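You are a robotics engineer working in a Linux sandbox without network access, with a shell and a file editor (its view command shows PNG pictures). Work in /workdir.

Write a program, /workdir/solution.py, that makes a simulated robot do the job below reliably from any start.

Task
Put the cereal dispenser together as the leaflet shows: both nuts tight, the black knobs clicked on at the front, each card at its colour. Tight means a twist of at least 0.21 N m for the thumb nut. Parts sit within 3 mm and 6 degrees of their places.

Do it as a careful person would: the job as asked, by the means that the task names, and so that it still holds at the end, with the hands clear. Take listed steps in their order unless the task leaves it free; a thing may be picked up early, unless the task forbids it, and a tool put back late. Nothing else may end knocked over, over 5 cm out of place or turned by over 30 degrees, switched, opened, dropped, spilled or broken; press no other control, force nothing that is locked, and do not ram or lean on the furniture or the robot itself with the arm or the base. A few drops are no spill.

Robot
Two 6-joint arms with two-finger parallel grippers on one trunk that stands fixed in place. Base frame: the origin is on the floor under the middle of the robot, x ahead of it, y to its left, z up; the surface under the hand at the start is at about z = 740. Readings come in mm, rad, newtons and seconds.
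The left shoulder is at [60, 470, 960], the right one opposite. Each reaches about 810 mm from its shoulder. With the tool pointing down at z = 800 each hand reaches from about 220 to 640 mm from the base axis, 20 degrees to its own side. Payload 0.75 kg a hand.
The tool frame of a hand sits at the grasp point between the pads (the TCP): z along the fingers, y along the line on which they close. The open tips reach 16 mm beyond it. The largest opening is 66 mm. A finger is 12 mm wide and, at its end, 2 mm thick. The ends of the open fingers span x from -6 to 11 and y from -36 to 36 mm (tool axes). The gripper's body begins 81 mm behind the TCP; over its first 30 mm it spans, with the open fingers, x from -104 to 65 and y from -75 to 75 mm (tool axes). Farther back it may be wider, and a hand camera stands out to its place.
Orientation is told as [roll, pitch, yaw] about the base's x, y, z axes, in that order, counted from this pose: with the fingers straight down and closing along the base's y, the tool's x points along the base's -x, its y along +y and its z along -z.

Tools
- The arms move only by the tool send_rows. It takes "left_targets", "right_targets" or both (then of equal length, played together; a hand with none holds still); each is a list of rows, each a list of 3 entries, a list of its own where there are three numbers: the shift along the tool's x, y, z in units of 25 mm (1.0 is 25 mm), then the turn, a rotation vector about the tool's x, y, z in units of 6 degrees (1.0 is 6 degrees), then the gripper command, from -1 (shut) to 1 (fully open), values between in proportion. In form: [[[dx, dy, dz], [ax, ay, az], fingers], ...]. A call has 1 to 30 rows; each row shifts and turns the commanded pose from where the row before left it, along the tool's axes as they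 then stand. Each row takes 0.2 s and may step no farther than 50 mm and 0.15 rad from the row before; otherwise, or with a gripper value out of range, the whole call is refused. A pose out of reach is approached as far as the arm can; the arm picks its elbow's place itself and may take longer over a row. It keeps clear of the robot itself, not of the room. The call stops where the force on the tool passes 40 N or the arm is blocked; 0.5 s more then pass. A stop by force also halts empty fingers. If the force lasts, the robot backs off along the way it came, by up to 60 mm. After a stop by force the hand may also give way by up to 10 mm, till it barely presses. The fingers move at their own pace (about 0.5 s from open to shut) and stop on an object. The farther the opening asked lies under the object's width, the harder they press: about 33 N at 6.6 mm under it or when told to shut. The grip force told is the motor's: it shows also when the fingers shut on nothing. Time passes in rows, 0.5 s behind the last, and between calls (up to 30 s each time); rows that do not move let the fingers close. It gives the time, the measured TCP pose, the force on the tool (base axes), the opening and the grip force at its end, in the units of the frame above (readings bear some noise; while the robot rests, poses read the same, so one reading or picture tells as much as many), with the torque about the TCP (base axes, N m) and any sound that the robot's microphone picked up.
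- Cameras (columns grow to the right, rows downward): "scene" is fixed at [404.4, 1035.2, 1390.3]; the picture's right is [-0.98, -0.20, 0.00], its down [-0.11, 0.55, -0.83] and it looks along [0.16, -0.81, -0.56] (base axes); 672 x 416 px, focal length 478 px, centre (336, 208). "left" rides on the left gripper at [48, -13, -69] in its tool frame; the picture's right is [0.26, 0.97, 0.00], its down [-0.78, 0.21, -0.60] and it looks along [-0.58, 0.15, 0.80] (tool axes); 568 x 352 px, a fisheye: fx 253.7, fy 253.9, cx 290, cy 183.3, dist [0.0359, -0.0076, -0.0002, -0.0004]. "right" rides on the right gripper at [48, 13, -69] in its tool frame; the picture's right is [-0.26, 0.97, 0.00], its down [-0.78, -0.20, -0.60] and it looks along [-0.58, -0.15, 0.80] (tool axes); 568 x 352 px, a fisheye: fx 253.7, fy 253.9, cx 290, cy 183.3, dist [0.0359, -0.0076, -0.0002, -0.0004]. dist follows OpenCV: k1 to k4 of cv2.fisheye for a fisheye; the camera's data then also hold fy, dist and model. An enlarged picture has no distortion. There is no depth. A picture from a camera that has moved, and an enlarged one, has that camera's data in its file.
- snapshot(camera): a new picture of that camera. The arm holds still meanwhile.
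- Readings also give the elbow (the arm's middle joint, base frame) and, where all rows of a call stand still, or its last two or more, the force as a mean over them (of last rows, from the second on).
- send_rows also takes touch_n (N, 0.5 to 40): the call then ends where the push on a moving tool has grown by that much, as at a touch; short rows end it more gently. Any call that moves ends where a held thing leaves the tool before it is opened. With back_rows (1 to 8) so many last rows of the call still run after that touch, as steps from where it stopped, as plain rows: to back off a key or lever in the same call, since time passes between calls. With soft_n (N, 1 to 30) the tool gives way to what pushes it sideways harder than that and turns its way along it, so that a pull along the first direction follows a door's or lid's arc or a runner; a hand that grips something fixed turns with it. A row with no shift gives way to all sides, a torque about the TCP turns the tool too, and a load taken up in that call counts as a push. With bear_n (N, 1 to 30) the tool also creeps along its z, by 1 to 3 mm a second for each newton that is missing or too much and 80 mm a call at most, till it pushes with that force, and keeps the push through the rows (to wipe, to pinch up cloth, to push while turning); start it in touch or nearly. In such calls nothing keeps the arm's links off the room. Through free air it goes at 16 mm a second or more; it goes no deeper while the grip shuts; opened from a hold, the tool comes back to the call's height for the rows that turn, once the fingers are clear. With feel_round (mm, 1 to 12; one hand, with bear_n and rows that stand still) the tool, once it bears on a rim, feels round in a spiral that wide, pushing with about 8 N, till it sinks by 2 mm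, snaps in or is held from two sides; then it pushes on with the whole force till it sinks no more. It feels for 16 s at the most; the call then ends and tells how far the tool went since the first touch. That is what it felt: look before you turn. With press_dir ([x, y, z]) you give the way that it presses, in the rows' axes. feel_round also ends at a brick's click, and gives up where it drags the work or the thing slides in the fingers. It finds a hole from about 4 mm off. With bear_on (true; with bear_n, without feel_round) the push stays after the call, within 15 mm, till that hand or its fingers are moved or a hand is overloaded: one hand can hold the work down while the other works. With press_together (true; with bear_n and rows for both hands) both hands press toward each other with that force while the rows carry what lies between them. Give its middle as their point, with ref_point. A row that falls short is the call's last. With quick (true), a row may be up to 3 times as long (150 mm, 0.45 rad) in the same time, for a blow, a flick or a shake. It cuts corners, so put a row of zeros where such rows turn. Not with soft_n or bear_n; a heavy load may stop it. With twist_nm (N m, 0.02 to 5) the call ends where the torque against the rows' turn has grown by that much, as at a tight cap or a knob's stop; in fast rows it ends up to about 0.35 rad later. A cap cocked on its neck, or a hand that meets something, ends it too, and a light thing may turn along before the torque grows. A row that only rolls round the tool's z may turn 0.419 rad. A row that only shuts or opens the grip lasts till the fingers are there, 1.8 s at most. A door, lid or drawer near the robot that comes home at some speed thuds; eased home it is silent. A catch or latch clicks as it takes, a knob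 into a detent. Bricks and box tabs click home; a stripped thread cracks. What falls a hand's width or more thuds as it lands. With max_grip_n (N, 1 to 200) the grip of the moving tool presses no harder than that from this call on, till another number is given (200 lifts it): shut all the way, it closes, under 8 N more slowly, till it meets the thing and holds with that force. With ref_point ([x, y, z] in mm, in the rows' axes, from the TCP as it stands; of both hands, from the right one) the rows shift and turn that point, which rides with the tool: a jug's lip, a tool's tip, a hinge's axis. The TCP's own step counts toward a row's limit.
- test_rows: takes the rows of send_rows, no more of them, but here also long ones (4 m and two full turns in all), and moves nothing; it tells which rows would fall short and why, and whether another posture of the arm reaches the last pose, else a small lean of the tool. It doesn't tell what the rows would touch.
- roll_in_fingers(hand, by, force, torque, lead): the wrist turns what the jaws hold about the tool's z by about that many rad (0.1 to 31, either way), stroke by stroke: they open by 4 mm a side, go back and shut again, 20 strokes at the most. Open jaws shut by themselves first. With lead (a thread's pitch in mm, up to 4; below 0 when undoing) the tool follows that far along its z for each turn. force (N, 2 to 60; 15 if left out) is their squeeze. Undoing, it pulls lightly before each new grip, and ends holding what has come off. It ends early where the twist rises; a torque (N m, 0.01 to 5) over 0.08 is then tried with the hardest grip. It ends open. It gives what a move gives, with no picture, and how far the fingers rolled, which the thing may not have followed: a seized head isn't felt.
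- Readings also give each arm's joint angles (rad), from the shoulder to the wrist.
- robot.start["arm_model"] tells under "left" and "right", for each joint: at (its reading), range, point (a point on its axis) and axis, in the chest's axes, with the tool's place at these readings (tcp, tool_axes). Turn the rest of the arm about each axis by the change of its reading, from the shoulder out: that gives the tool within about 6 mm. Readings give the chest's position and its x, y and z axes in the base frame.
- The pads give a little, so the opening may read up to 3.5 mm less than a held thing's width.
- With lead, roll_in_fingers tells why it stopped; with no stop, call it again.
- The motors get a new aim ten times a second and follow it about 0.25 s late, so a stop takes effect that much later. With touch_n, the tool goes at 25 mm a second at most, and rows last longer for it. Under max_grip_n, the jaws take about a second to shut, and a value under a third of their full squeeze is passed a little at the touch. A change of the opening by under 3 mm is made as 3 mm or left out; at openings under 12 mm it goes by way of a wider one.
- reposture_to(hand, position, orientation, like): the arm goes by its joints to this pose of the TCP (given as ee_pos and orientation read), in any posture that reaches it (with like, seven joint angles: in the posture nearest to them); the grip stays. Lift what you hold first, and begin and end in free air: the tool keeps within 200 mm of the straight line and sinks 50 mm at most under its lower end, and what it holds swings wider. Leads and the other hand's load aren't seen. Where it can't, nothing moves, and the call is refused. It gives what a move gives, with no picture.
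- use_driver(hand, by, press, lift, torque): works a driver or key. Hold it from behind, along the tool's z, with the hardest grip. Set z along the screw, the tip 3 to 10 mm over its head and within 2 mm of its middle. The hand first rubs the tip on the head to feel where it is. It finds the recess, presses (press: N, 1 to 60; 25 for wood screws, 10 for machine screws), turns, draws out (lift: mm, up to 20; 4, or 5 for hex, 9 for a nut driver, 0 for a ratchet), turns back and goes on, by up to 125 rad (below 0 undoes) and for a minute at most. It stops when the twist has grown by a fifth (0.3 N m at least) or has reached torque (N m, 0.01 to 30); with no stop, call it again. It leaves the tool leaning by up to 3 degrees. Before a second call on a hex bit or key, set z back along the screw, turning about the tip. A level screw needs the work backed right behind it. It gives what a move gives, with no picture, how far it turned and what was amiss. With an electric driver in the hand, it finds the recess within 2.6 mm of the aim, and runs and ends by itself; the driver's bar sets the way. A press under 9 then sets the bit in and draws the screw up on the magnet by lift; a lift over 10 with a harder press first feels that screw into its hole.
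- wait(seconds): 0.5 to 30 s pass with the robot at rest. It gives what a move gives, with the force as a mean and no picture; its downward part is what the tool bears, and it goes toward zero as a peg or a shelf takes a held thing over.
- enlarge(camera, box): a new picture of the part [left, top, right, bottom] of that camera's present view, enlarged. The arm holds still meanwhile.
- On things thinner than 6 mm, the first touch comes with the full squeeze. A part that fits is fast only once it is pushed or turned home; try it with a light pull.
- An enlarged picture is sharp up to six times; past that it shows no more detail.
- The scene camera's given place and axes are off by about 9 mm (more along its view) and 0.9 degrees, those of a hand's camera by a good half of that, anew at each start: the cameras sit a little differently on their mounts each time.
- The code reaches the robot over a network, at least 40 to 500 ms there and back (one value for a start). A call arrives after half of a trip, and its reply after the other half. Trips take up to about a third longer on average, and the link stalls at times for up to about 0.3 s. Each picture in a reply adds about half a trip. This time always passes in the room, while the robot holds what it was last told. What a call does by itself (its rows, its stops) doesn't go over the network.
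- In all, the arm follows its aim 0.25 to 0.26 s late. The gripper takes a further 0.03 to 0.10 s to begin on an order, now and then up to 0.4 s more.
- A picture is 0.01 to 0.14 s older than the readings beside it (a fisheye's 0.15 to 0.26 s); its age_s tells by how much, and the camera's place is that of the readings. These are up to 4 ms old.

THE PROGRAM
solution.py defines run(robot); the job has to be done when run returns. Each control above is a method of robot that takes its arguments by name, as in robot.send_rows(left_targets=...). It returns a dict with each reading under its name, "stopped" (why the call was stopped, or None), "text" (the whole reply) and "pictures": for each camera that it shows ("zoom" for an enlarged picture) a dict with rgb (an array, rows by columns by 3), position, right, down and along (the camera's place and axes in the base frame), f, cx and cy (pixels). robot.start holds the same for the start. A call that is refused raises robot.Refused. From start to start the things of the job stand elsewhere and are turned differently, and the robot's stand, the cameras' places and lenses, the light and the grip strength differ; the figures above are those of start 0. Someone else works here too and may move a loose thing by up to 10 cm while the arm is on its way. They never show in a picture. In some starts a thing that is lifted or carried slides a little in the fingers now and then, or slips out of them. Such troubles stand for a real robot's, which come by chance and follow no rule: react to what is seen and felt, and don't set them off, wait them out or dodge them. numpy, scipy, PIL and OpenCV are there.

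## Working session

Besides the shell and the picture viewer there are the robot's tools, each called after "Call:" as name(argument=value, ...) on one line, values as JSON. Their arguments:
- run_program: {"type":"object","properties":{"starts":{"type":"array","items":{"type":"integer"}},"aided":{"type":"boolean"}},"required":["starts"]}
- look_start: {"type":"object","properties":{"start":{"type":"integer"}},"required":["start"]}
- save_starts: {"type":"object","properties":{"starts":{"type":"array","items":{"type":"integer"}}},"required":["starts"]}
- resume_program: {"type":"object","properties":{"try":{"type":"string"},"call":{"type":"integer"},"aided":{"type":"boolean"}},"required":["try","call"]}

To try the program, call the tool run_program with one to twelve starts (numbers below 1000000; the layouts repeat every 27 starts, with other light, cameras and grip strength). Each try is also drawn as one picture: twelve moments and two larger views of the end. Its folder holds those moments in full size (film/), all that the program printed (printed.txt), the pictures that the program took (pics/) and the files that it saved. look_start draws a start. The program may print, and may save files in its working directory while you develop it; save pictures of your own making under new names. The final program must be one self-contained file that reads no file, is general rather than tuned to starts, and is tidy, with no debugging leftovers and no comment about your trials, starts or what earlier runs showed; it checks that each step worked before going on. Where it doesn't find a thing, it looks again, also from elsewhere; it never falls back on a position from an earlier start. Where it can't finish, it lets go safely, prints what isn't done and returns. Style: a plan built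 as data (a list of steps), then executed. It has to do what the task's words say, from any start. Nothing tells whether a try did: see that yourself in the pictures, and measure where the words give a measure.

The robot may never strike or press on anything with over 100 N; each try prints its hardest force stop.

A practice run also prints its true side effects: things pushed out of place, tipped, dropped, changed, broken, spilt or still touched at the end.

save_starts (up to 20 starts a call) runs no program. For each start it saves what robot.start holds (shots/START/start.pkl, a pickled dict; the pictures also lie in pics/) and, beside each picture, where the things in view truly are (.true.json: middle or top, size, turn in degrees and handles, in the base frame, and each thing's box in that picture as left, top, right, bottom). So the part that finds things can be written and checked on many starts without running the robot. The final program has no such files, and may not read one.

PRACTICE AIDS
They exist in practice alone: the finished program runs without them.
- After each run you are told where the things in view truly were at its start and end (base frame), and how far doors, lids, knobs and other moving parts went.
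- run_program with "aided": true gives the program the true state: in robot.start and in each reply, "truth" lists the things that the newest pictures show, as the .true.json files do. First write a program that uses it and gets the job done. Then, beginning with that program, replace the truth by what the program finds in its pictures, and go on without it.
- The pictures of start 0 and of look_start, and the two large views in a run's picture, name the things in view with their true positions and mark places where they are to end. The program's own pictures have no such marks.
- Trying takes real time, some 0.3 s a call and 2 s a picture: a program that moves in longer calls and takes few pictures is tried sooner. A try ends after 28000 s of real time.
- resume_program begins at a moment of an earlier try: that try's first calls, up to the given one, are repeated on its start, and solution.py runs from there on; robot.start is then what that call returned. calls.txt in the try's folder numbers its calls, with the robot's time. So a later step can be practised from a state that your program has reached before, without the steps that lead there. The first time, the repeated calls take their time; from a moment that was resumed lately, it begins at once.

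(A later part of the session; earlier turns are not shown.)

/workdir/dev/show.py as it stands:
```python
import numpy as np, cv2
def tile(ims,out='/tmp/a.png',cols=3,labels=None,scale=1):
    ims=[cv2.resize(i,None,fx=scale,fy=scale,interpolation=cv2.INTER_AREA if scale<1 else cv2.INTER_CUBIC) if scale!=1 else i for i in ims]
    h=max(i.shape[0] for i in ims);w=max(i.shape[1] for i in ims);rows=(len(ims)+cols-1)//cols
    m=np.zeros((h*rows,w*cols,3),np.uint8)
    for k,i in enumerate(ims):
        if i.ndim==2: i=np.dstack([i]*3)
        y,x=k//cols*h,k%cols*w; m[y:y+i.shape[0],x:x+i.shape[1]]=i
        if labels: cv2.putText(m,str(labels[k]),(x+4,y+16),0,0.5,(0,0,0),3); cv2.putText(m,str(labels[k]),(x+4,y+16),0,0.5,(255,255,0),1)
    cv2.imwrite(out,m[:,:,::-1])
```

```bash
cd /workdir; cat src/d_vision.py; cat dev/lib.py dev/harness.py
```

```text
# ------------------------------------------------------------------------------------------------
# Vision: find shapes on the table, and fit their edges to pictures.
# ------------------------------------------------------------------------------------------------


class View:
    """A picture with its camera's pose T. Blinds are (shape, pose in the camera's frame)."""

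    def __init__(self, picture, camera=None):
        self.picture, self.camera, self.blinds = picture, camera, []
        self.q = self.stray = None
        self.rgb = np.ascontiguousarray(picture["rgb"])
        self.height, self.width = self.rgb.shape[:2]
        u, _, v = np.linalg.svd(np.array([picture[k] for k in ("right", "down", "along")]).T)
        self.told = pose(picture["position"], u @ v)
        self.T = self.told if camera is None else camera.T
        self.f, self.fisheye = float(picture["f"]), picture.get("model") == "fisheye"
        self.levels = {}

    def tones(self, level=0):
        """The picture on a scale that lifts dark tones, smoothed for steps of 2 ** level pixels."""
        if level not in self.levels:
            if level == 0:
                self.levels[0] = cv2.GaussianBlur(np.log(self.rgb.astype(np.float32) + 22), (0, 0), 0.7)
            else:
                self.levels[level] = cv2.GaussianBlur(self.tones(), (0, 0), 0.5 * 2 ** level)
        return self.levels[level]

    def project(self, points):
        c = (np.asarray(points, float) - self.T[:3, 3]) @ self.T[:3, :3]
        p = self.picture
        if self.fisheye:
            r = np.hypot(c[..., 0], c[..., 1]) + 1e-9
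            t = np.arctan2(r, c[..., 2])
            k = p["dist"]
            s = t * (1 + t * t * (k[0] + t * t * (k[1] + t * t * (k[2] + t * t * k[3])))) / r
            s = np.where(t < 1.06, s, 1e3)
            return np.stack([p["f"] * s * c[..., 0] + p["cx"], p["fy"] * s * c[..., 1] + p["cy"]], -1) - PIXEL
        z = np.maximum(c[..., 2], 1e-3)
        return np.stack([self.f * c[..., 0] / z + p["cx"], self.f * c[..., 1] / z + p["cy"]], -1)

    def inside(self, uv, border=3):
        return ((uv[..., 0] > border) & (uv[..., 0] < self.width - 1 - border)
                & (uv[..., 1] > border) & (uv[..., 1] < self.height - 1 - border))

    def sees(self, points, own=(), others=()):
        """Which points are in the picture and not hidden by these (shape, pose) pairs."""
        seen = self.inside(self.project(points))
        blinds = [(shape, self.T @ T, 1.5) for shape, T in self.blinds]
        for shape, T, margin in [(*o, -0.35) for o in own] + blinds + [(*o, 0.8) for o in others]:
            if seen.any() and not shape.clear:
                back = inv(T)
                seen[seen] = ~shape.hides(apply(back, self.T[:3, 3]), apply(back, points[seen]), margin)
        return seen

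    def read(self, image, uv):
        flat = np.clip(uv, -1e4, 1e4).reshape(-1, uv.shape[-2], 2).astype(np.float32)
        got = cv2.remap(image, flat, None, cv2.INTER_LINEAR, borderMode=cv2.BORDER_REPLICATE)
        return got.reshape(uv.shape[:-1] + image.shape[2:])

    def colour(self, points, own, others):
        """The median colour at those of a body's points that can be seen, or None."""
        points = points[self.sees(points, [own], others)]
        return np.median(self.read(self.rgb, self.project(points)), 0) if len(points) > 2 else None

    def edge_points(self, bodies, others, most):
        """Points spread evenly over the visible edges, with the edges' directions."""
        eye = self.T[:3, 3]
        ends = np.concatenate([apply(T, shape.segments(apply(inv(T), eye))) for shape, T in bodies])
        steps = np.linspace(0, 1, 9)[None, :, None]
        fine = ends[:, :1] + (ends[:, 1:] - ends[:, :1]) * steps
        uv = self.project(fine)
        pixels = np.minimum(norm(np.diff(uv, axis=1), axis=2), 300)
        pixels *= self.inside(uv[:, 1:], -60) | self.inside(uv[:, :-1], -60)
        total = np.cumsum(pixels.ravel())
        if total[-1] < 30:
            return np.zeros((0, 3)), np.zeros((0, 3))
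        marks = np.arange(1.5, total[-1], max(3.0, total[-1] / most))
        piece = np.searchsorted(total, marks)
        share = 1 - (total[piece] - marks) / pixels.ravel()[piece]
        edge = piece // 8
        way = ends[edge, 1] - ends[edge, 0]
        points = ends[edge, 0] + way * ((piece % 8 + share) / 8)[:, None]
        seen = self.sees(points, bodies, others)
        return points[seen], (way / norm(way, axis=1, keepdims=True))[seen]

    def gauge(self, points, ways, pivot):
        """Pixels, edge normals, and how far each point moves along its normal with a twist."""
        uv = self.project(points)
        slope = np.stack([self.project(points + 0.05 * e) - uv for e in np.eye(3)], 2) / 0.05
        tangent = np.einsum("nij,nj->ni", slope, ways)
        tangent /= norm(tangent, axis=1, keepdims=True) + 1e-9
        normal = tangent[:, ::-1] * [1, -1]
        pull = np.clip(np.einsum("ni,nij->nj", normal, slope), -60, 60)
        return uv, normal, np.c_[pull, np.cross(points - pivot, pull)]

    def crossings(self, uv, normal, reach, level, keep=5):
        """The strongest picture edges along each normal: their offsets (pixels) and strengths."""
        step = 2 ** level
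        k = np.arange(-reach - 2, reach + 3) * step
        tangent = normal[:, ::-1] * [-1, 1]
        line = uv[:, None] + k[None, :, None] * normal[:, None]
        rows = [self.read(self.tones(level), line + s * step * tangent[:, None]) for s in (-2, -1, 0, 1, 2)]
        mean = sum(rows) / 5
        across = norm(mean[:, 2:] - mean[:, :-2], axis=2)
        lengthwise = norm(rows[4] + rows[3] - rows[1] - rows[0], axis=2)[:, 1:-1] / 3
        a, b, c = across[:, :-2], across[:, 1:-1], across[:, 2:]
        backdrop = cv2.blur(across, (11, 1))[:, 1:-1]
        power = np.maximum(0, np.minimum(b - 1.6 * lengthwise[:, 1:-1], 2 * (b - 0.8 * backdrop)) - 0.004)
        strength = power / (power + 0.03) * ((b > a) & (b >= c) & self.inside(line[:, 2:-2], 1))
        offset = k[2:-2] + step * np.clip((a - c) / (2 * (a - 2 * b + c) - 1e-9), -0.5, 0.5)
        best = np.argsort(-strength, axis=1)[:, :keep]
        return np.take_along_axis(offset, best, 1), np.take_along_axis(strength, best, 1)


PIXEL = 0.5


@dataclass
class Fit:
    move: np.ndarray        # the rigid motion that lays the bodies onto the pictures
    info: np.ndarray        # what the pictures alone tell about a twist about the pivot
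    twist: np.ndarray       # the twist that the pictures alone ask for, times info
    match: float            # mean strength of the picture edges right under the model's edges
    count: int              # how many edge points were looked at


def fit(views, bodies, pivot, cov, others=(), most=700, starts=24):
    """Move the bodies (shape, pose) as one, within the covariance, onto the pictures' edges."""
    rng = np.random.default_rng(1)
    values, vectors = np.linalg.eigh(cov)
    root = vectors * np.sqrt(np.maximum(values, 1e-12))
    z = np.zeros(6)
    scale = 1.0
    for stage in range(4):
        move = motion(root @ z, pivot)
        placed = [(shape, move @ T) for shape, T in bodies]
        parts = []
        for view in views:
            points, ways = view.edge_points(placed, others, most if stage else most * 2 // 3)
            if len(points) < 6:
                continue
            uv, normal, J = view.gauge(points, ways, apply(move, pivot))
            doubt = scale * float(np.percentile(norm(J @ root, axis=1), 70))
            wanted = 2.8 * doubt + 3 if stage < 2 else 5
            level = int(np.clip(math.ceil(math.log2(wanted / 30)), 0, 3))
            offset, strength = view.crossings(uv, normal, int(min(40, wanted / 2 ** level + 2)), level)
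            blur = np.hypot(0.8 * 2 ** level, 0.22 * norm(J[:, :3], axis=1))
            parts.append((J, offset, strength, blur, np.full(len(J), doubt)))
        if not parts:
            return Fit(np.eye(4), np.zeros((6, 6)), np.zeros(6), 0.0, 0)
        J, offset, strength, blur, doubt = (np.concatenate(p) for p in zip(*parts))
        G = J @ root
        share = min(0.25, 60 / len(J))

        def assign(steps, width):
            miss = (offset - (steps @ G.T)[..., None]).astype(np.float32)
            return miss, strength * np.exp(-0.5 * (miss / width[:, None].astype(np.float32)) ** 2)

        def worth(steps, width):
            return share * assign(steps, width)[1].max(2).sum(1) - 0.25 * ((steps + z) ** 2).sum(1)

        steps = np.zeros((1, 6))
        widths = [1.6 * blur, blur, blur, blur]
        if stage < 2:
            wide = np.maximum(0.3 * doubt, 1.5 * blur)
            trials = rng.normal(size=(12 * starts, 6)) * scale * rng.uniform(0.4, 1.3, (12 * starts, 1))
            steps = np.vstack([steps, trials[np.argsort(-worth(trials, wide))[:starts >> stage]]])
            widths = [wide ** (1 - t) * blur ** t for t in (0, 0, 0.2, 0.4, 0.6, 0.8, 1, 1)]
        for width in widths:
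            miss, near = assign(steps, width)
            near = near ** 2
            total = near.sum(2)
            pull = (near * miss).sum(2) / (total + 1e-9)
            weight = share * total / (total + 0.05) / width ** 2
            H = np.einsum("mn,ni,nj->mij", weight, G, G, optimize=True) + np.eye(6)
            steps = steps + 1.3 * np.linalg.solve(H, ((weight * pull) @ G - steps - z)[..., None])[..., 0]
        best = steps[np.argmax(worth(steps, blur))]
        z = z + best
        scale *= 0.35
    info = (J.T * weight[0]) @ J
    twist = root @ z
    match = float(assign(best[None], blur)[1].max(2).mean())
    return Fit(motion(twist, pivot), info, info @ twist + np.linalg.pinv(root.T) @ z, match, len(J))


class Floor:
    """The edges that some views show on level planes over a window (x0, x1, y0, y1) of the table."""

    def __init__(self, views, window, cell=2.0, others=()):
        self.views, self.cell, self.others, self.fields = views, cell, others, {}
        self.xs, self.ys = np.arange(window[0], window[1], cell), np.arange(window[2], window[3], cell)

    def field(self, z):
        """Edge strength times the cosine and sine of twice the direction, z over the table."""
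        if z in self.fields:
            return self.fields[z]
        size = len(self.xs), len(self.ys)
        xs, ys = (v[0] + self.cell * (1.5 + 4 * np.arange(-(-len(v) // 4))) for v in (self.xs, self.ys))
        grid = np.stack([*np.meshgrid(xs, ys), np.full((len(ys), len(xs)), TABLE + z)], -1)
        total, weights = np.zeros((size[1], size[0], 2), np.float32), np.full(size[::-1], 0.25, np.float32)

        def fine(coarse):
            return cv2.resize(coarse.astype(np.float32), None, fx=4, fy=4)[:size[1], :size[0]]

        for view in self.views:
            seen = view.sees(grid.reshape(-1, 3), others=self.others).reshape(grid.shape[:2])
            seen = cv2.erode(seen.astype(np.uint8), np.ones((3, 3), np.uint8))
            if seen.sum() < 4:
                continue
            rays = grid - view.T[:3, 3]
            pixels = self.cell * view.f * np.abs(rays[..., 2]) ** 0.5 / norm(rays, axis=2) ** 1.5
            level = int(np.clip(round(math.log2(np.median(pixels[seen > 0]))), 0, 2))
            image = view.read(view.tones(level), fine(view.project(grid)))
            gx, gy = cv2.Sobel(image, cv2.CV_32F, 1, 0, scale=0.25), cv2.Sobel(image, cv2.CV_32F, 0, 1, scale=0.25)
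            a, b = (cv2.transform(m, np.ones((1, 3), np.float32)) for m in (gx * gx - gy * gy, 2 * gx * gy))
            square = cv2.magnitude(a, b) + 1e-9
            power = np.maximum(0, np.sqrt(square) - 0.9 * cv2.blur(np.sqrt(square), (7, 7)) - 0.002)
            weight = fine(seen * np.minimum(1, pixels) ** 2)
            total += cv2.merge([a, b]) * (weight * power / (power + 0.02) / square)[..., None]
            weights += weight
        self.fields[z] = cv2.split(cv2.GaussianBlur(total / weights[..., None], (0, 0), 0.9))
        return self.fields[z]

    def search(self, kind, count):
        """The likeliest upright poses of such a thing on the table, best first, with their scores."""
        ends = np.array(kind.shape.outline, float)
        reach = norm(ends[..., :2], axis=2).max()
        pad = int(reach / self.cell) + 2
        length = norm(ends[:, 1] - ends[:, 0], axis=1)
        marks = (np.arange(72) + 0.5) * length.sum() / 72
        edge = np.searchsorted(np.cumsum(length), marks)
        way = (ends[edge, 1] - ends[edge, 0]) / length[edge, None]
        points = ends[edge, 1] - way * (np.cumsum(length)[edge] - marks)[:, None]
        heights = 3 * (points[:, 2] / 3).round()
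        fields = {z: [np.pad(part, pad) for part in self.field(z)] for z in np.unique(heights)}
        rows, columns = len(self.ys), len(self.xs)
        best, best_yaw = np.full((rows, columns), -1e9, np.float32), np.zeros((rows, columns), np.float32)
        turns = max(1, math.ceil(kind.period * reach / (2.6 * self.cell)))
        for yaw in np.arange(turns) * kind.period / turns:
            total = np.zeros((rows, columns), np.float32)
            cells = np.rint(points @ rz(yaw).T / self.cell).astype(int) + pad
            phase = 2 * (np.arctan2(way[:, 1], way[:, 0]) + yaw) + math.pi
            for (i, j, _), z, a in zip(cells, heights, phase):
                for part, factor in zip(fields[z], (math.cos(a), math.sin(a))):
                    cv2.scaleAdd(part[j:j + rows, i:i + columns], factor, total, total)
            best_yaw[total > best] = yaw
            best = np.maximum(best, total)
        found = []
        for _ in range(count):
            j, i = np.unravel_index(np.argmax(best), best.shape)
            found.append((float(best[j, i]) / len(points), on_table(self.xs[i], self.ys[j], float(best_yaw[j, i]))))
            cv2.circle(best, (int(i), int(j)), int(max(16, 0.4 * reach) / self.cell), -1e9, -1)
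        return found
import os,glob,sys,pickle,time,json
os.environ['OPENBLAS_NUM_THREADS']='1'
for _f in sorted(glob.glob('/workdir/src/[a-z]_*.py')):
    exec(compile(open(_f).read(),_f,'exec'))
from show import tile
np.set_printoptions(precision=2,suppress=True,linewidth=160)
def overlay(view,bodies,others=(),col=(0,255,0),im=None,most=2500,up=1):
    if im is None: im=cv2.resize(view.rgb,None,fx=up,fy=up,interpolation=cv2.INTER_CUBIC) if up>1 else view.rgb.copy()
    p,_=view.edge_points(bodies,others,most)
    if len(p):
        for u in np.rint((view.project(p)+.5)*up-.5).astype(int):
            if 0<=u[1]<im.shape[0] and 0<=u[0]<im.shape[1]: im[u[1],u[0]]=col
    return im
DEV={'robot':None,'log':None,'t0':time.time(),'pic':0}
def note(*a,level=1):
    r=DEV['robot']; line=(f'[{r.n} {r.t:.0f}s {time.time()-DEV["t0"]:.0f}w] ' if r else '')+('. ' if level>1 else '')+' '.join(map(str,a))
    if DEV['log']: DEV['log'].write(line+'\n')
    elif level<=DEV.get('level',1): print(line)
def view_name(w,v): return (v.camera.parent.side if v.camera.parent else 'scene')+('' if v.fisheye else 'Z')
def dump_views(w,views,name=None):
    if not DEV['log']: return
    ims=[]
    for v in views:
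        if v is None: continue
        w.recall(v); im=(255*(v.rgb/255.)**.75).astype(np.uint8)
        for t in w.things: overlay(v,[t.body],w.bodies([t]),(255,0,255) if t.parent in w.arms else (0,255,0),im,most=500)
        ims.append(im if im.shape[1]<700 else cv2.resize(im,(672,416),interpolation=cv2.INTER_AREA))
    if ims: tile(ims,f'v{DEV["robot"].n:04d}_{name or "survey"}.jpg',4 if len(ims)>6 else 3)
from lib import *
import lib,io,traceback
class Counter:
    def __init__(s,robot,n0=0): s._r=robot; s.start=robot.start; s.Refused=robot.Refused; s.n=n0; s.t=0; s.truth=None
    def __getattr__(s,k):
        f=getattr(s._r,k)
        def g(**kw):
            r=f(**kw); s.n+=1; s.t=r.get('time',s.t)
            if r.get('truth'): s.truth=r['truth']
            if r.get('stopped') or k=='roll_in_fingers' or 'ound' in r['text'].split('\n')[0]: note('CALL',k,r.get('stopped'),'|',' '.join(l for l in r['text'].split('\n') if not l.startswith(('left_','right_','chest','time')))[:300])
            elif any(x in r['text'] for x in('click','thud','crack')): note('SOUND',[l for l in r['text'].split('\n') if any(x in l for x in('click','thud','crack'))])
            return r
        return g
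KINDS={k:v for k,v in vars(lib).items() if isinstance(v,Kind)}
class P(pickle.Pickler):
    def persistent_id(s,o):
        if isinstance(o,Counter): return 'robot'
        if isinstance(o,Kind): return next((k for k,v in KINDS.items() if v is o),None)
def save(w,name):
    P(open(name,'wb')).dump((w,w.robot.start))
def restore(name,robot):
    class U(pickle.Unpickler):
        def persistent_load(s,i): return robot if i=='robot' else KINDS[i]
    w,start=U(open(name,'rb')).load(); robot.start=start
    return w
def begin(robot,resume=None,n0=0):
    c=Counter(robot,n0); lib.DEV['robot']=c; lib.DEV['log']=open('log.txt','w',buffering=1)
    if resume: return restore(resume,c)
    c.start={k:v for k,v in robot.start.items()}
    return World(c)
```

```bash
cd /workdir; cat src/e_arm.py src/f_world.py
```

```text
# ------------------------------------------------------------------------------------------------
# One arm: its kinematics with calibrated errors, its hand's shape, and moves that allow for friction.
# ------------------------------------------------------------------------------------------------

DOWN = np.diag([-1.0, 1.0, -1.0])
UPPER_ARM, FOREARM, WRIST = np.array([59.55, 0.0, 300.0]), 300.0, 199.7
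LOWEST = np.array([-2.0, -1.6, 0.5, -2.95, 0.22, -2.95])
HIGHEST = np.array([2.0, 1.17, 2.95, 2.95, 2.13, 2.95])
WIDE = 66.0
# Standard deviations of an arm's errors: the joints' zeros, the shoulder's pose, the tool's pose, and
# what the joints stray beyond that from one posture to the next.
STRAY = np.array([0.7, 1.0, 1.0, 2.0, 2.0, 2.0]) * 1e-3
ARM_DOUBT = np.r_[np.array([1, 1, 1, 3.5, 3.5, 3.5]) * DEG, [2.0] * 3, [0.3 * DEG] * 3,
                  [1.0] * 3, [0.25 * DEG] * 3, STRAY]


def aimed(yaw, tilt=0.0):
    """The tool's axes: fingers down, then leaning by tilt in the direction yaw, camera trailing."""
    return rz(yaw) @ ry(-tilt) @ DOWN


def finger_point(side, width, x, z, out=0.0):
    return np.array([x, side * (width / 2 + 0.3 + 0.0962 * (16 - z) + out), z])


def finger_edges(width):
    """The straight edges of both fingers that the hand's camera sees, in the tool's frame."""
    s = Shape(clear=True)
    for k in (-1, 1):
        at = functools.partial(finger_point, k, width)
        s.line(at(7.5, 16, 1.4), at(18.3, -39.6, 20.5))
        s.line(at(7.5, 16), at(18.3, -39.6))
        s.sides([at(7.5, 16), at(-2.5, 16), at(1.15, -2), at(1.15, -2)],
                [at(-2.5, 16), at(-27.3, -53.6), at(-17.1, -53.6), at(9.8, -45.6)])
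    return s


@functools.lru_cache(None)
def jaws_shape(width):
    """The solids of the fingers, in the tool's frame."""
    s = Shape()
    for k in (-1, 1):
        tip, waist, root = (16, -2.5, 7.5, 1.6), (-40, -22.5, 18.4, 21), (-81, -30, 24, 22)
        for rings in ((tip, waist), (waist, (-50, -26, 27, 22), root)):
            s.solid([finger_point(k, width, x, z, out) for z, *xs, thick in rings for x in xs for out in (0, thick)])
    return s


@functools.lru_cache(None)
def palm_shape(sign):
    """The solids of the hand's body and its cameras, in the tool's frame."""
    s = Shape()
    s.block(-25, 25, -78, 78, -112, -81)
    s.block(-32, 32, -32, 32, -225, -112)
    s.block(-104, -30, -24, 24, -150, -81)
    s.block(34, 66, 13 * sign - 17, 13 * sign + 17, -125, -64)
    return s


def link_shapes():
    column, upper, fore = Shape(), Shape(), Shape()
    column.block(-75, 75, -75, 75, -130, 45)
    upper.block(-35, 35, -55, 55, 0, 330)
    upper.block(-35, 95, -55, 55, 265, 335)
    fore.block(-32, 32, -50, 50, -30, 200)
    fore.block(-30, 30, -42, 42, 200, 325)
    return column, upper, fore


LINKS = link_shapes()


class Frame:
    """A pose that is given in its parent's frame, and that pictures correct."""
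    size = 6

    def __init__(self):
        self.parent, self.local = None, np.eye(4)

    @property
    def T(self):
        return self.local if self.parent is None else self.parent.T @ self.local

    def slopes(self, pivot):
        return carry(self.T, pivot)

    def nudge(self, by):
        self.local = self.local @ motion(by, np.zeros(3))


class Arm(Frame):
    size = len(ARM_DOUBT)

    def __init__(self, robot, side):
        super().__init__()
        self.robot, self.side = robot, side
        self.sign = 1 if side == "right" else -1
        self.shoulder = np.array([60.0, -470.0 * self.sign, 960.0])
        self.errors = np.zeros(self.size)
        self.nudge(0.0)
        self.camera, self.held, self.lost = Frame(), None, False
        self.read(robot.start)
        self.opening, self.looked_from = min(WIDE, self.width), self.q
        self.command, self.aim = self.reading, self.q
        self.way, self.edges = np.zeros(6), np.zeros((2, 6))

    @property
    def T(self):
        return self.tool(self.q)

    def nudge(self, by):
        self.errors = self.errors + by
        self.zeros = self.errors[:6] + self.errors[18:]
        self.base, self.tip = motion(self.errors[6:12], self.shoulder), motion(self.errors[12:18], np.zeros(3))

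    def read(self, reply):
        roll, pitch, yaw = reply[f"{self.side}_orientation"]
        self.reading = pose(reply[f"{self.side}_ee_pos"], rz(yaw) @ ry(pitch) @ rx(roll) @ DOWN)
        self.q = np.delete(np.array(reply[f"{self.side}_joint angles"], float), 2)
        self.width = reply[f"{self.side}_gripper_width"]
        self.squeeze = reply[f"{self.side}_grasp_force"]
        self.force = np.array(reply[f"{self.side}_ft_force"])
        self.reply = reply
        return reply

    def lose_aim(self):
        """After a call that set the commanded pose by itself, go on from where it is likely to be."""
        self.way, self.edges, self.lost = np.zeros(6), np.zeros((2, 6)), True
        self.aim = self.q + self.lead(self.q, self.way)
        self.command = self.links(self.aim)[0]

    def links(self, q):
        """The frames at the shoulder, elbow, wrist and tool, and the six axes, without errors."""
        turn = rz(self.sign * q[0])
        elbow = self.shoulder + turn @ ry(q[1]) @ UPPER_ARM
        fore = turn @ ry(q[1] + q[2])
        wrist = elbow + fore[:, 2] * FOREARM
        rolled = fore @ rz(self.sign * q[3])
        R = rolled @ ry(q[4]) @ rz(self.sign * q[5])
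        axes = [self.sign * UP, turn[:, 1], turn[:, 1], self.sign * fore[:, 2], rolled[:, 1], self.sign * R[:, 2]]
        return pose(wrist + R[:, 2] * WRIST, R), [self.shoulder, self.shoulder, elbow, wrist, wrist, wrist], axes

    def tool(self, q):
        """Where the tool truly is at these joint readings."""
        return self.base @ self.links(q + self.zeros)[0] @ self.tip

    def bodies(self, q, width):
        """The solids of the jaws, the palm and the links, as (shape, pose)."""
        q = q + self.zeros
        T, points, _ = self.links(q)
        turn = rz(self.sign * q[0])
        poses = pose(points[0], turn), pose(points[0], turn @ ry(q[1])), pose(points[2], turn @ ry(q[1] + q[2]))
        T = self.base @ T @ self.tip
        return [(jaws_shape(2 * round(width / 2)), T), (palm_shape(self.sign), T), *zip(LINKS, poses)]

    def slopes(self, pivot):
        """How the tool moves about the pivot with each of the errors; the first six are the joints."""
        T, points, axes = self.links(self.q + self.zeros)
        joints = np.vstack([np.cross(axes, pivot - np.array(points)).T, np.array(axes).T])
        return np.hstack([joints, carry(pose(self.shoulder), pivot), carry(T, pivot), joints])

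    def solve(self, T):
        """The joint readings at which the tool truly is at T, or None."""
        T = inv(self.base) @ T @ inv(self.tip)
        x, y, z = T[:3, 3] - T[:3, 2] * WRIST - self.shoulder
        upper, crook = norm(UPPER_ARM), math.atan2(UPPER_ARM[0], UPPER_ARM[2])
        c = (x * x + y * y + z * z - upper ** 2 - FOREARM ** 2) / (2 * upper * FOREARM)
        if abs(c) >= 1:
            return None
        bend, turn = math.acos(c), math.atan2(y, x)
        lean = math.atan2(math.hypot(x, y), z) - math.atan2(FOREARM * math.sin(bend), upper + FOREARM * c)
        M = (rz(turn) @ ry(lean + bend)).T @ T[:3, :3]
        q = np.array([self.sign * turn, lean - crook, bend + crook, self.sign * math.atan2(M[1, 2], M[0, 2]),
                      math.acos(min(1, max(-1, M[2, 2]))), self.sign * math.atan2(M[2, 1], -M[2, 0])])
        q -= self.zeros
        return q if np.all(q >= LOWEST) and np.all(q <= HIGHEST) else None

    def line(self, q, T, step=12.0):
        """Joint readings along the straight line from the tool's pose at q to T, or None."""
        start = self.tool(q)
        length, turn = apart(start, T)
        count = max(1, math.ceil(max(length, 120 * turn) / step))
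        path = [q] + [self.solve(blend(start, T, k / count)) for k in range(1, count + 1)]
        if any(p is None for p in path) or np.abs(np.diff(path, axis=0)).max() > 0.6:
            return None
        return path[1:]

    def lead(self, q, way):
        """How far each joint's command has to lead it while it moves that way."""
        out = norm((self.links(q)[1][3] - self.shoulder)[:2])
        band = np.array([0.003, 0.004 + 3.4e-5 * out, 0.009, 0.004, 0.005, 0.003])
        learnt = np.where(way > 0, self.edges[1], np.where(way < 0, self.edges[0], self.edges.mean(0)))
        return np.array([0, -5.3e-5 * out, -0.004, 0, 0, 0]) + way * band + learnt

    def rows(self, aims, opening):
        """Rows that take the commanded pose through these joint aims."""
        rows = []
        for aim in aims:
            start, end = self.command, self.links(aim)[0]
            length, turn = apart(start, end)
            count = max(1, math.ceil(max(length / 49, turn / 0.148)))
            for k in range(1, count + 1):
                T = blend(start, end, k / count)
                D = inv(self.command) @ T
                rows.append([list(D[:3, 3] / 25), list(rotvec(D[:3, :3]) / (6 * DEG)), opening / 33 - 1])
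                self.command = T
        self.aim, self.opening = aims[-1], opening
        return rows

    def send(self, rows, **options):
        for first in range(0, len(rows), 30):
            reply = self.read(self.robot.send_rows(**{f"{self.side}_targets": rows[first:first + 30]}, **options))
            if reply["stopped"]:
                self.lose_aim()
                return reply["stopped"]
        return None

    def paced(self, path, speed):
        """The path in rows of 0.2 s at this speed (mm/s), with a gentle start and end."""
        path = np.array([self.q] + list(path))
        fine = np.vstack([np.linspace(a, b, 2 + int(np.abs(b - a).max() / 0.05))[1:] for a, b in zip(path, path[1:])])
        fine = np.vstack([path[:1], fine])
        poses = [self.links(q)[0] for q in fine]
        steps = [max(length, 330 * turn) + 1e-9 for length, turn in map(apart, poses, poses[1:])]
        along = np.r_[0, np.cumsum(np.maximum(steps, 220 * np.abs(np.diff(fine, axis=0)).max(1)))]
        marks, left, step = [], along[-1], min(3.0, speed / 5)
        while left > 0:
            marks.append(left)
            left -= min(step, max(12.0, left / 2))
            step = min(2.2 * step, speed / 5)
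        return [np.array([np.interp(m, along, joint) for joint in fine.T]) for m in marks[::-1]]

    def follow(self, path, speed=220.0, opening=None, learn=True, **options):
        """Move through these joint readings. Tells why the robot stopped short, or None."""
        start, last, aims = self.q, self.q.copy(), []
        for q in self.paced(path, speed):
            moves = np.abs(q - last) > 0.0009
            self.way = np.where(moves, np.sign(q - last), self.way)
            last = np.where(moves, q, last)
            aims.append(q + self.lead(q, self.way))
        stopped = self.send(self.rows(aims, self.opening if opening is None else opening), **options)
        if learn and not stopped:
            miss = np.clip(path[-1] - self.q, -0.02, 0.02)
            far = np.abs(self.q - start).max() > 0.12
            for row, way in enumerate((-1, 1)):
                self.edges[row] += miss * np.where(self.way == way, 0.6, 0.5 if far else 0.15)
        return stopped

    def settle(self, T, tolerance=1.0, point=(0, 0, 16), tries=5):
        """Correct the last move till the point (tool axes) is where it would be with the tool at T."""
        q = self.solve(T)
        for left in range(tries, -1, -1):
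            now = self.T
            miss = apply(now, point) - apply(T, point)
            miss = max(norm(miss[:2]), abs(miss[2]) / 2.5, 60 * apart(now, T)[1])
            if miss < tolerance or not left or q is None or self.follow([q], 60):
                return miss

    def grip(self, opening, **options):
        self.send(self.rows([self.aim], opening), **options)
        return self.width

    def rest(self, seconds=0.5):
        return self.read(self.robot.wait(seconds=seconds))

    def restate(self):
        """Tell the robot anew where the hand, free in the air, is to be, so that the command is known."""
        self.lose_aim()
        angles = list(Rotation.from_matrix(self.command[:3, :3] @ DOWN).as_euler("xyz"))
        self.read(self.robot.reposture_to(hand=self.side, position=list(self.command[:3, 3]), orientation=angles,
                                          like=list(np.insert(self.q, 2, 0.0))))
        self.lost = False
# ------------------------------------------------------------------------------------------------
# What the program believes: one Kalman filter over the arms' errors, the cameras and the things.
# ------------------------------------------------------------------------------------------------

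ON_TABLE = np.array([1.0, 1.0, 0.0]), np.array([0.0, 0.0, 1.0])     # how a resting thing can shift and turn


class Thing(Frame):
    def __init__(self, kind):
        super().__init__()
        self.kind, self.seat, self.colour = kind, None, None

    @property
    def body(self):
        return self.kind.shape, self.T

    @property
    def middle(self):
        return apply(self.T, self.kind.shape.middle)

    @property
    def footprint(self):
        return self.kind.footprint(self.T)


def doubts(shift, turn):
    return np.r_[np.broadcast_to(shift, 3), np.broadcast_to(turn, 3) * DEG]


class World:
    def __init__(self, robot):
        self.robot = robot
        self.arms = self.left, self.right = Arm(robot, "left"), Arm(robot, "right")
        self.scene = Frame()
        self.mounts = {arm.side: inv(arm.reading) @ View(robot.start["pictures"][arm.side]).told for arm in self.arms}
        self.reset()

    def reset(self):
        """Know nothing but what the robot tells."""
        self.frames, self.P = [], np.zeros((0, 0))
        self.things, self.table = [], None
        self.gauged = dict.fromkeys(self.mounts, False)
        self.put(self.scene, None, View(self.robot.start["pictures"]["scene"]).told, (9, 9, 16), 0.9)
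        for arm in self.arms:
            arm.nudge(-arm.errors)
            self.admit(arm, ARM_DOUBT)
            self.put(arm.camera, arm, arm.T @ self.mounts[arm.side], (4.5, 4.5, 9), 0.45)

    def block(self, frame):
        first = sum(f.size for f in self.frames[:self.frames.index(frame)])
        return slice(first, first + frame.size)

    def admit(self, frame, sigmas):
        """Give the frame these standard deviations, unrelated to all else."""
        if frame not in self.frames:
            self.frames.append(frame)
            self.P = np.pad(self.P, (0, frame.size))
        at = self.block(frame)
        self.P[at], self.P[:, at] = 0, 0
        self.P[at, at] = np.diag(np.square(sigmas))

    def put(self, frame, parent, T, shift, turn):
        """Believe the frame to be at T and to ride with the parent, within mm and degrees in its own axes."""
        frame.parent, frame.local = parent, T if parent is None else inv(parent.T) @ T
        self.admit(frame, doubts(shift, turn))

    def rest(self, thing, T, shift, turn):
        """Believe the thing to stand on the table at T."""
        self.put(thing, None, on_table(T[0, 3], T[1, 3], yaw_of(T)), shift * ON_TABLE[0] + [0, 0, 0.2],
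                 turn * ON_TABLE[1] + [0.05, 0.05, 0])
        if thing not in self.things:
            self.things.append(thing)
        return thing

    def loosen(self, frame, shift, turn):
        at = self.block(frame)
        self.P[at, at] += np.diag(doubts(shift, turn) ** 2)

    def stray(self, arm):
        """The more an arm has moved since the last picture, the less is known of how it strays."""
        moved = np.abs(arm.q - arm.looked_from).max()
        if moved > 0.002:
            kept = 0.85 * math.exp(-moved / 0.5)
            at = slice(self.block(arm).stop - 6, self.block(arm).stop)
            self.P[at] *= kept
            self.P[:, at] *= kept
            self.P[at, at] += np.diag((1 - kept ** 2) * STRAY ** 2)
            arm.nudge(np.r_[np.zeros(18), (kept - 1) * arm.errors[18:]])
            arm.looked_from = arm.q

    def slopes(self, frame, pivot):
        H = np.zeros((6, len(self.P)))
        while frame is not None:
            if frame in self.frames:
                H[:, self.block(frame)] = frame.slopes(pivot)
            frame = frame.parent
        return H

    def doubt(self, frame, other, pivot):
        """The covariance of the frame's pose as seen from the other, and its slopes."""
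        H = self.slopes(frame, pivot) - self.slopes(other, pivot)
        return H @ self.P @ H.T, H

    def learn(self, H, found, floor):
        """Take in a fit, trusting it no more than to the floor's standard deviations."""
        S = H @ self.P @ H.T + np.diag(floor ** 2)
        gain = self.P @ H.T @ np.linalg.inv(np.eye(6) + found.info @ S)
        change = gain @ found.twist
        self.P -= gain @ found.info @ H @ self.P
        self.P = (self.P + self.P.T) / 2
        for frame in self.frames:
            frame.nudge(change[self.block(frame)])

    def of(self, kind):
        return [thing for thing in self.things if thing.kind is kind]

    def riding(self, thing):
        """The things that sit on this one, directly or not."""
        return [t for child in self.things if child.parent is thing for t in (child, *self.riding(child))]

    def other(self, arm):
        return self.left if arm is self.right else self.right

    def bodies(self, but=()):
        return [thing.body for thing in self.things if thing not in but]

    def view(self, picture, arm=None):
        """A view of the picture that was just taken by this arm's camera, or by the scene camera."""
        for each in self.arms:
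            self.stray(each)
        view = View(picture, arm.camera if arm else self.scene)
        if arm:
            view.q, view.stray = arm.q, arm.errors[18:]
        for each in self.arms:
            bodies = each.bodies(each.q, each.width)
            view.blinds += [(shape, inv(view.T) @ T) for shape, T in (bodies[:1] if each is arm else bodies)]
        return view

    def recall(self, view):
        """Bring a view's pose up to date, also if its arm has moved on since."""
        arm = view.camera.parent
        view.T = view.camera.T if arm is None else arm.tool(view.q + view.stray - arm.errors[18:]) @ view.camera.local
        return view

    @contextlib.contextmanager
    def back_at(self, view):
        """Within this, the view's arm counts as being where it took the picture."""
        arm = view.camera.parent or self.left
        now, arm.q = arm.q, arm.q if view.q is None else view.q
        self.stray(arm)
        view.stray = arm.errors[18:]
        yield self.recall(view)
        view.stray, arm.q = arm.errors[18:], now

    def sight(self, view, things, least=0.3, floor=0.15, **effort):
        """Fit the things, which move as one, to the view, and learn from it if their edges match."""
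        with self.back_at(view):
            pivot = np.mean([thing.middle for thing in things], 0)
            cov, H = self.doubt(things[0], view.camera, pivot)
            floors = floor * np.r_[[1.0] * 3, [1 / things[0].kind.shape.radius] * 3]
            found = fit([view], [thing.body for thing in things], pivot, 1.5 * cov + np.diag(4 * floors ** 2),
                        self.bodies(things), **effort)
            if found.match >= least and found.count >= 20:
                self.learn(H, found, floors)
        return found

    def anchor(self, view, thing, T):
        """Take in that the view, as it is posed now, shows the thing at about T, far from where it was expected."""
        seen, before = inv(view.T) @ T, self.P
        for _ in range(4):
            with self.back_at(view):
                self.P, pivot = before.copy(), thing.middle
                info = np.diag(doubts(1.5, 0.8) ** -2)
                twist = twist_of(view.T @ seen @ inv(thing.T), pivot)
                self.learn(self.doubt(thing, view.camera, pivot)[1], Fit(None, info, info @ twist, 1, 0), np.zeros(6))
```

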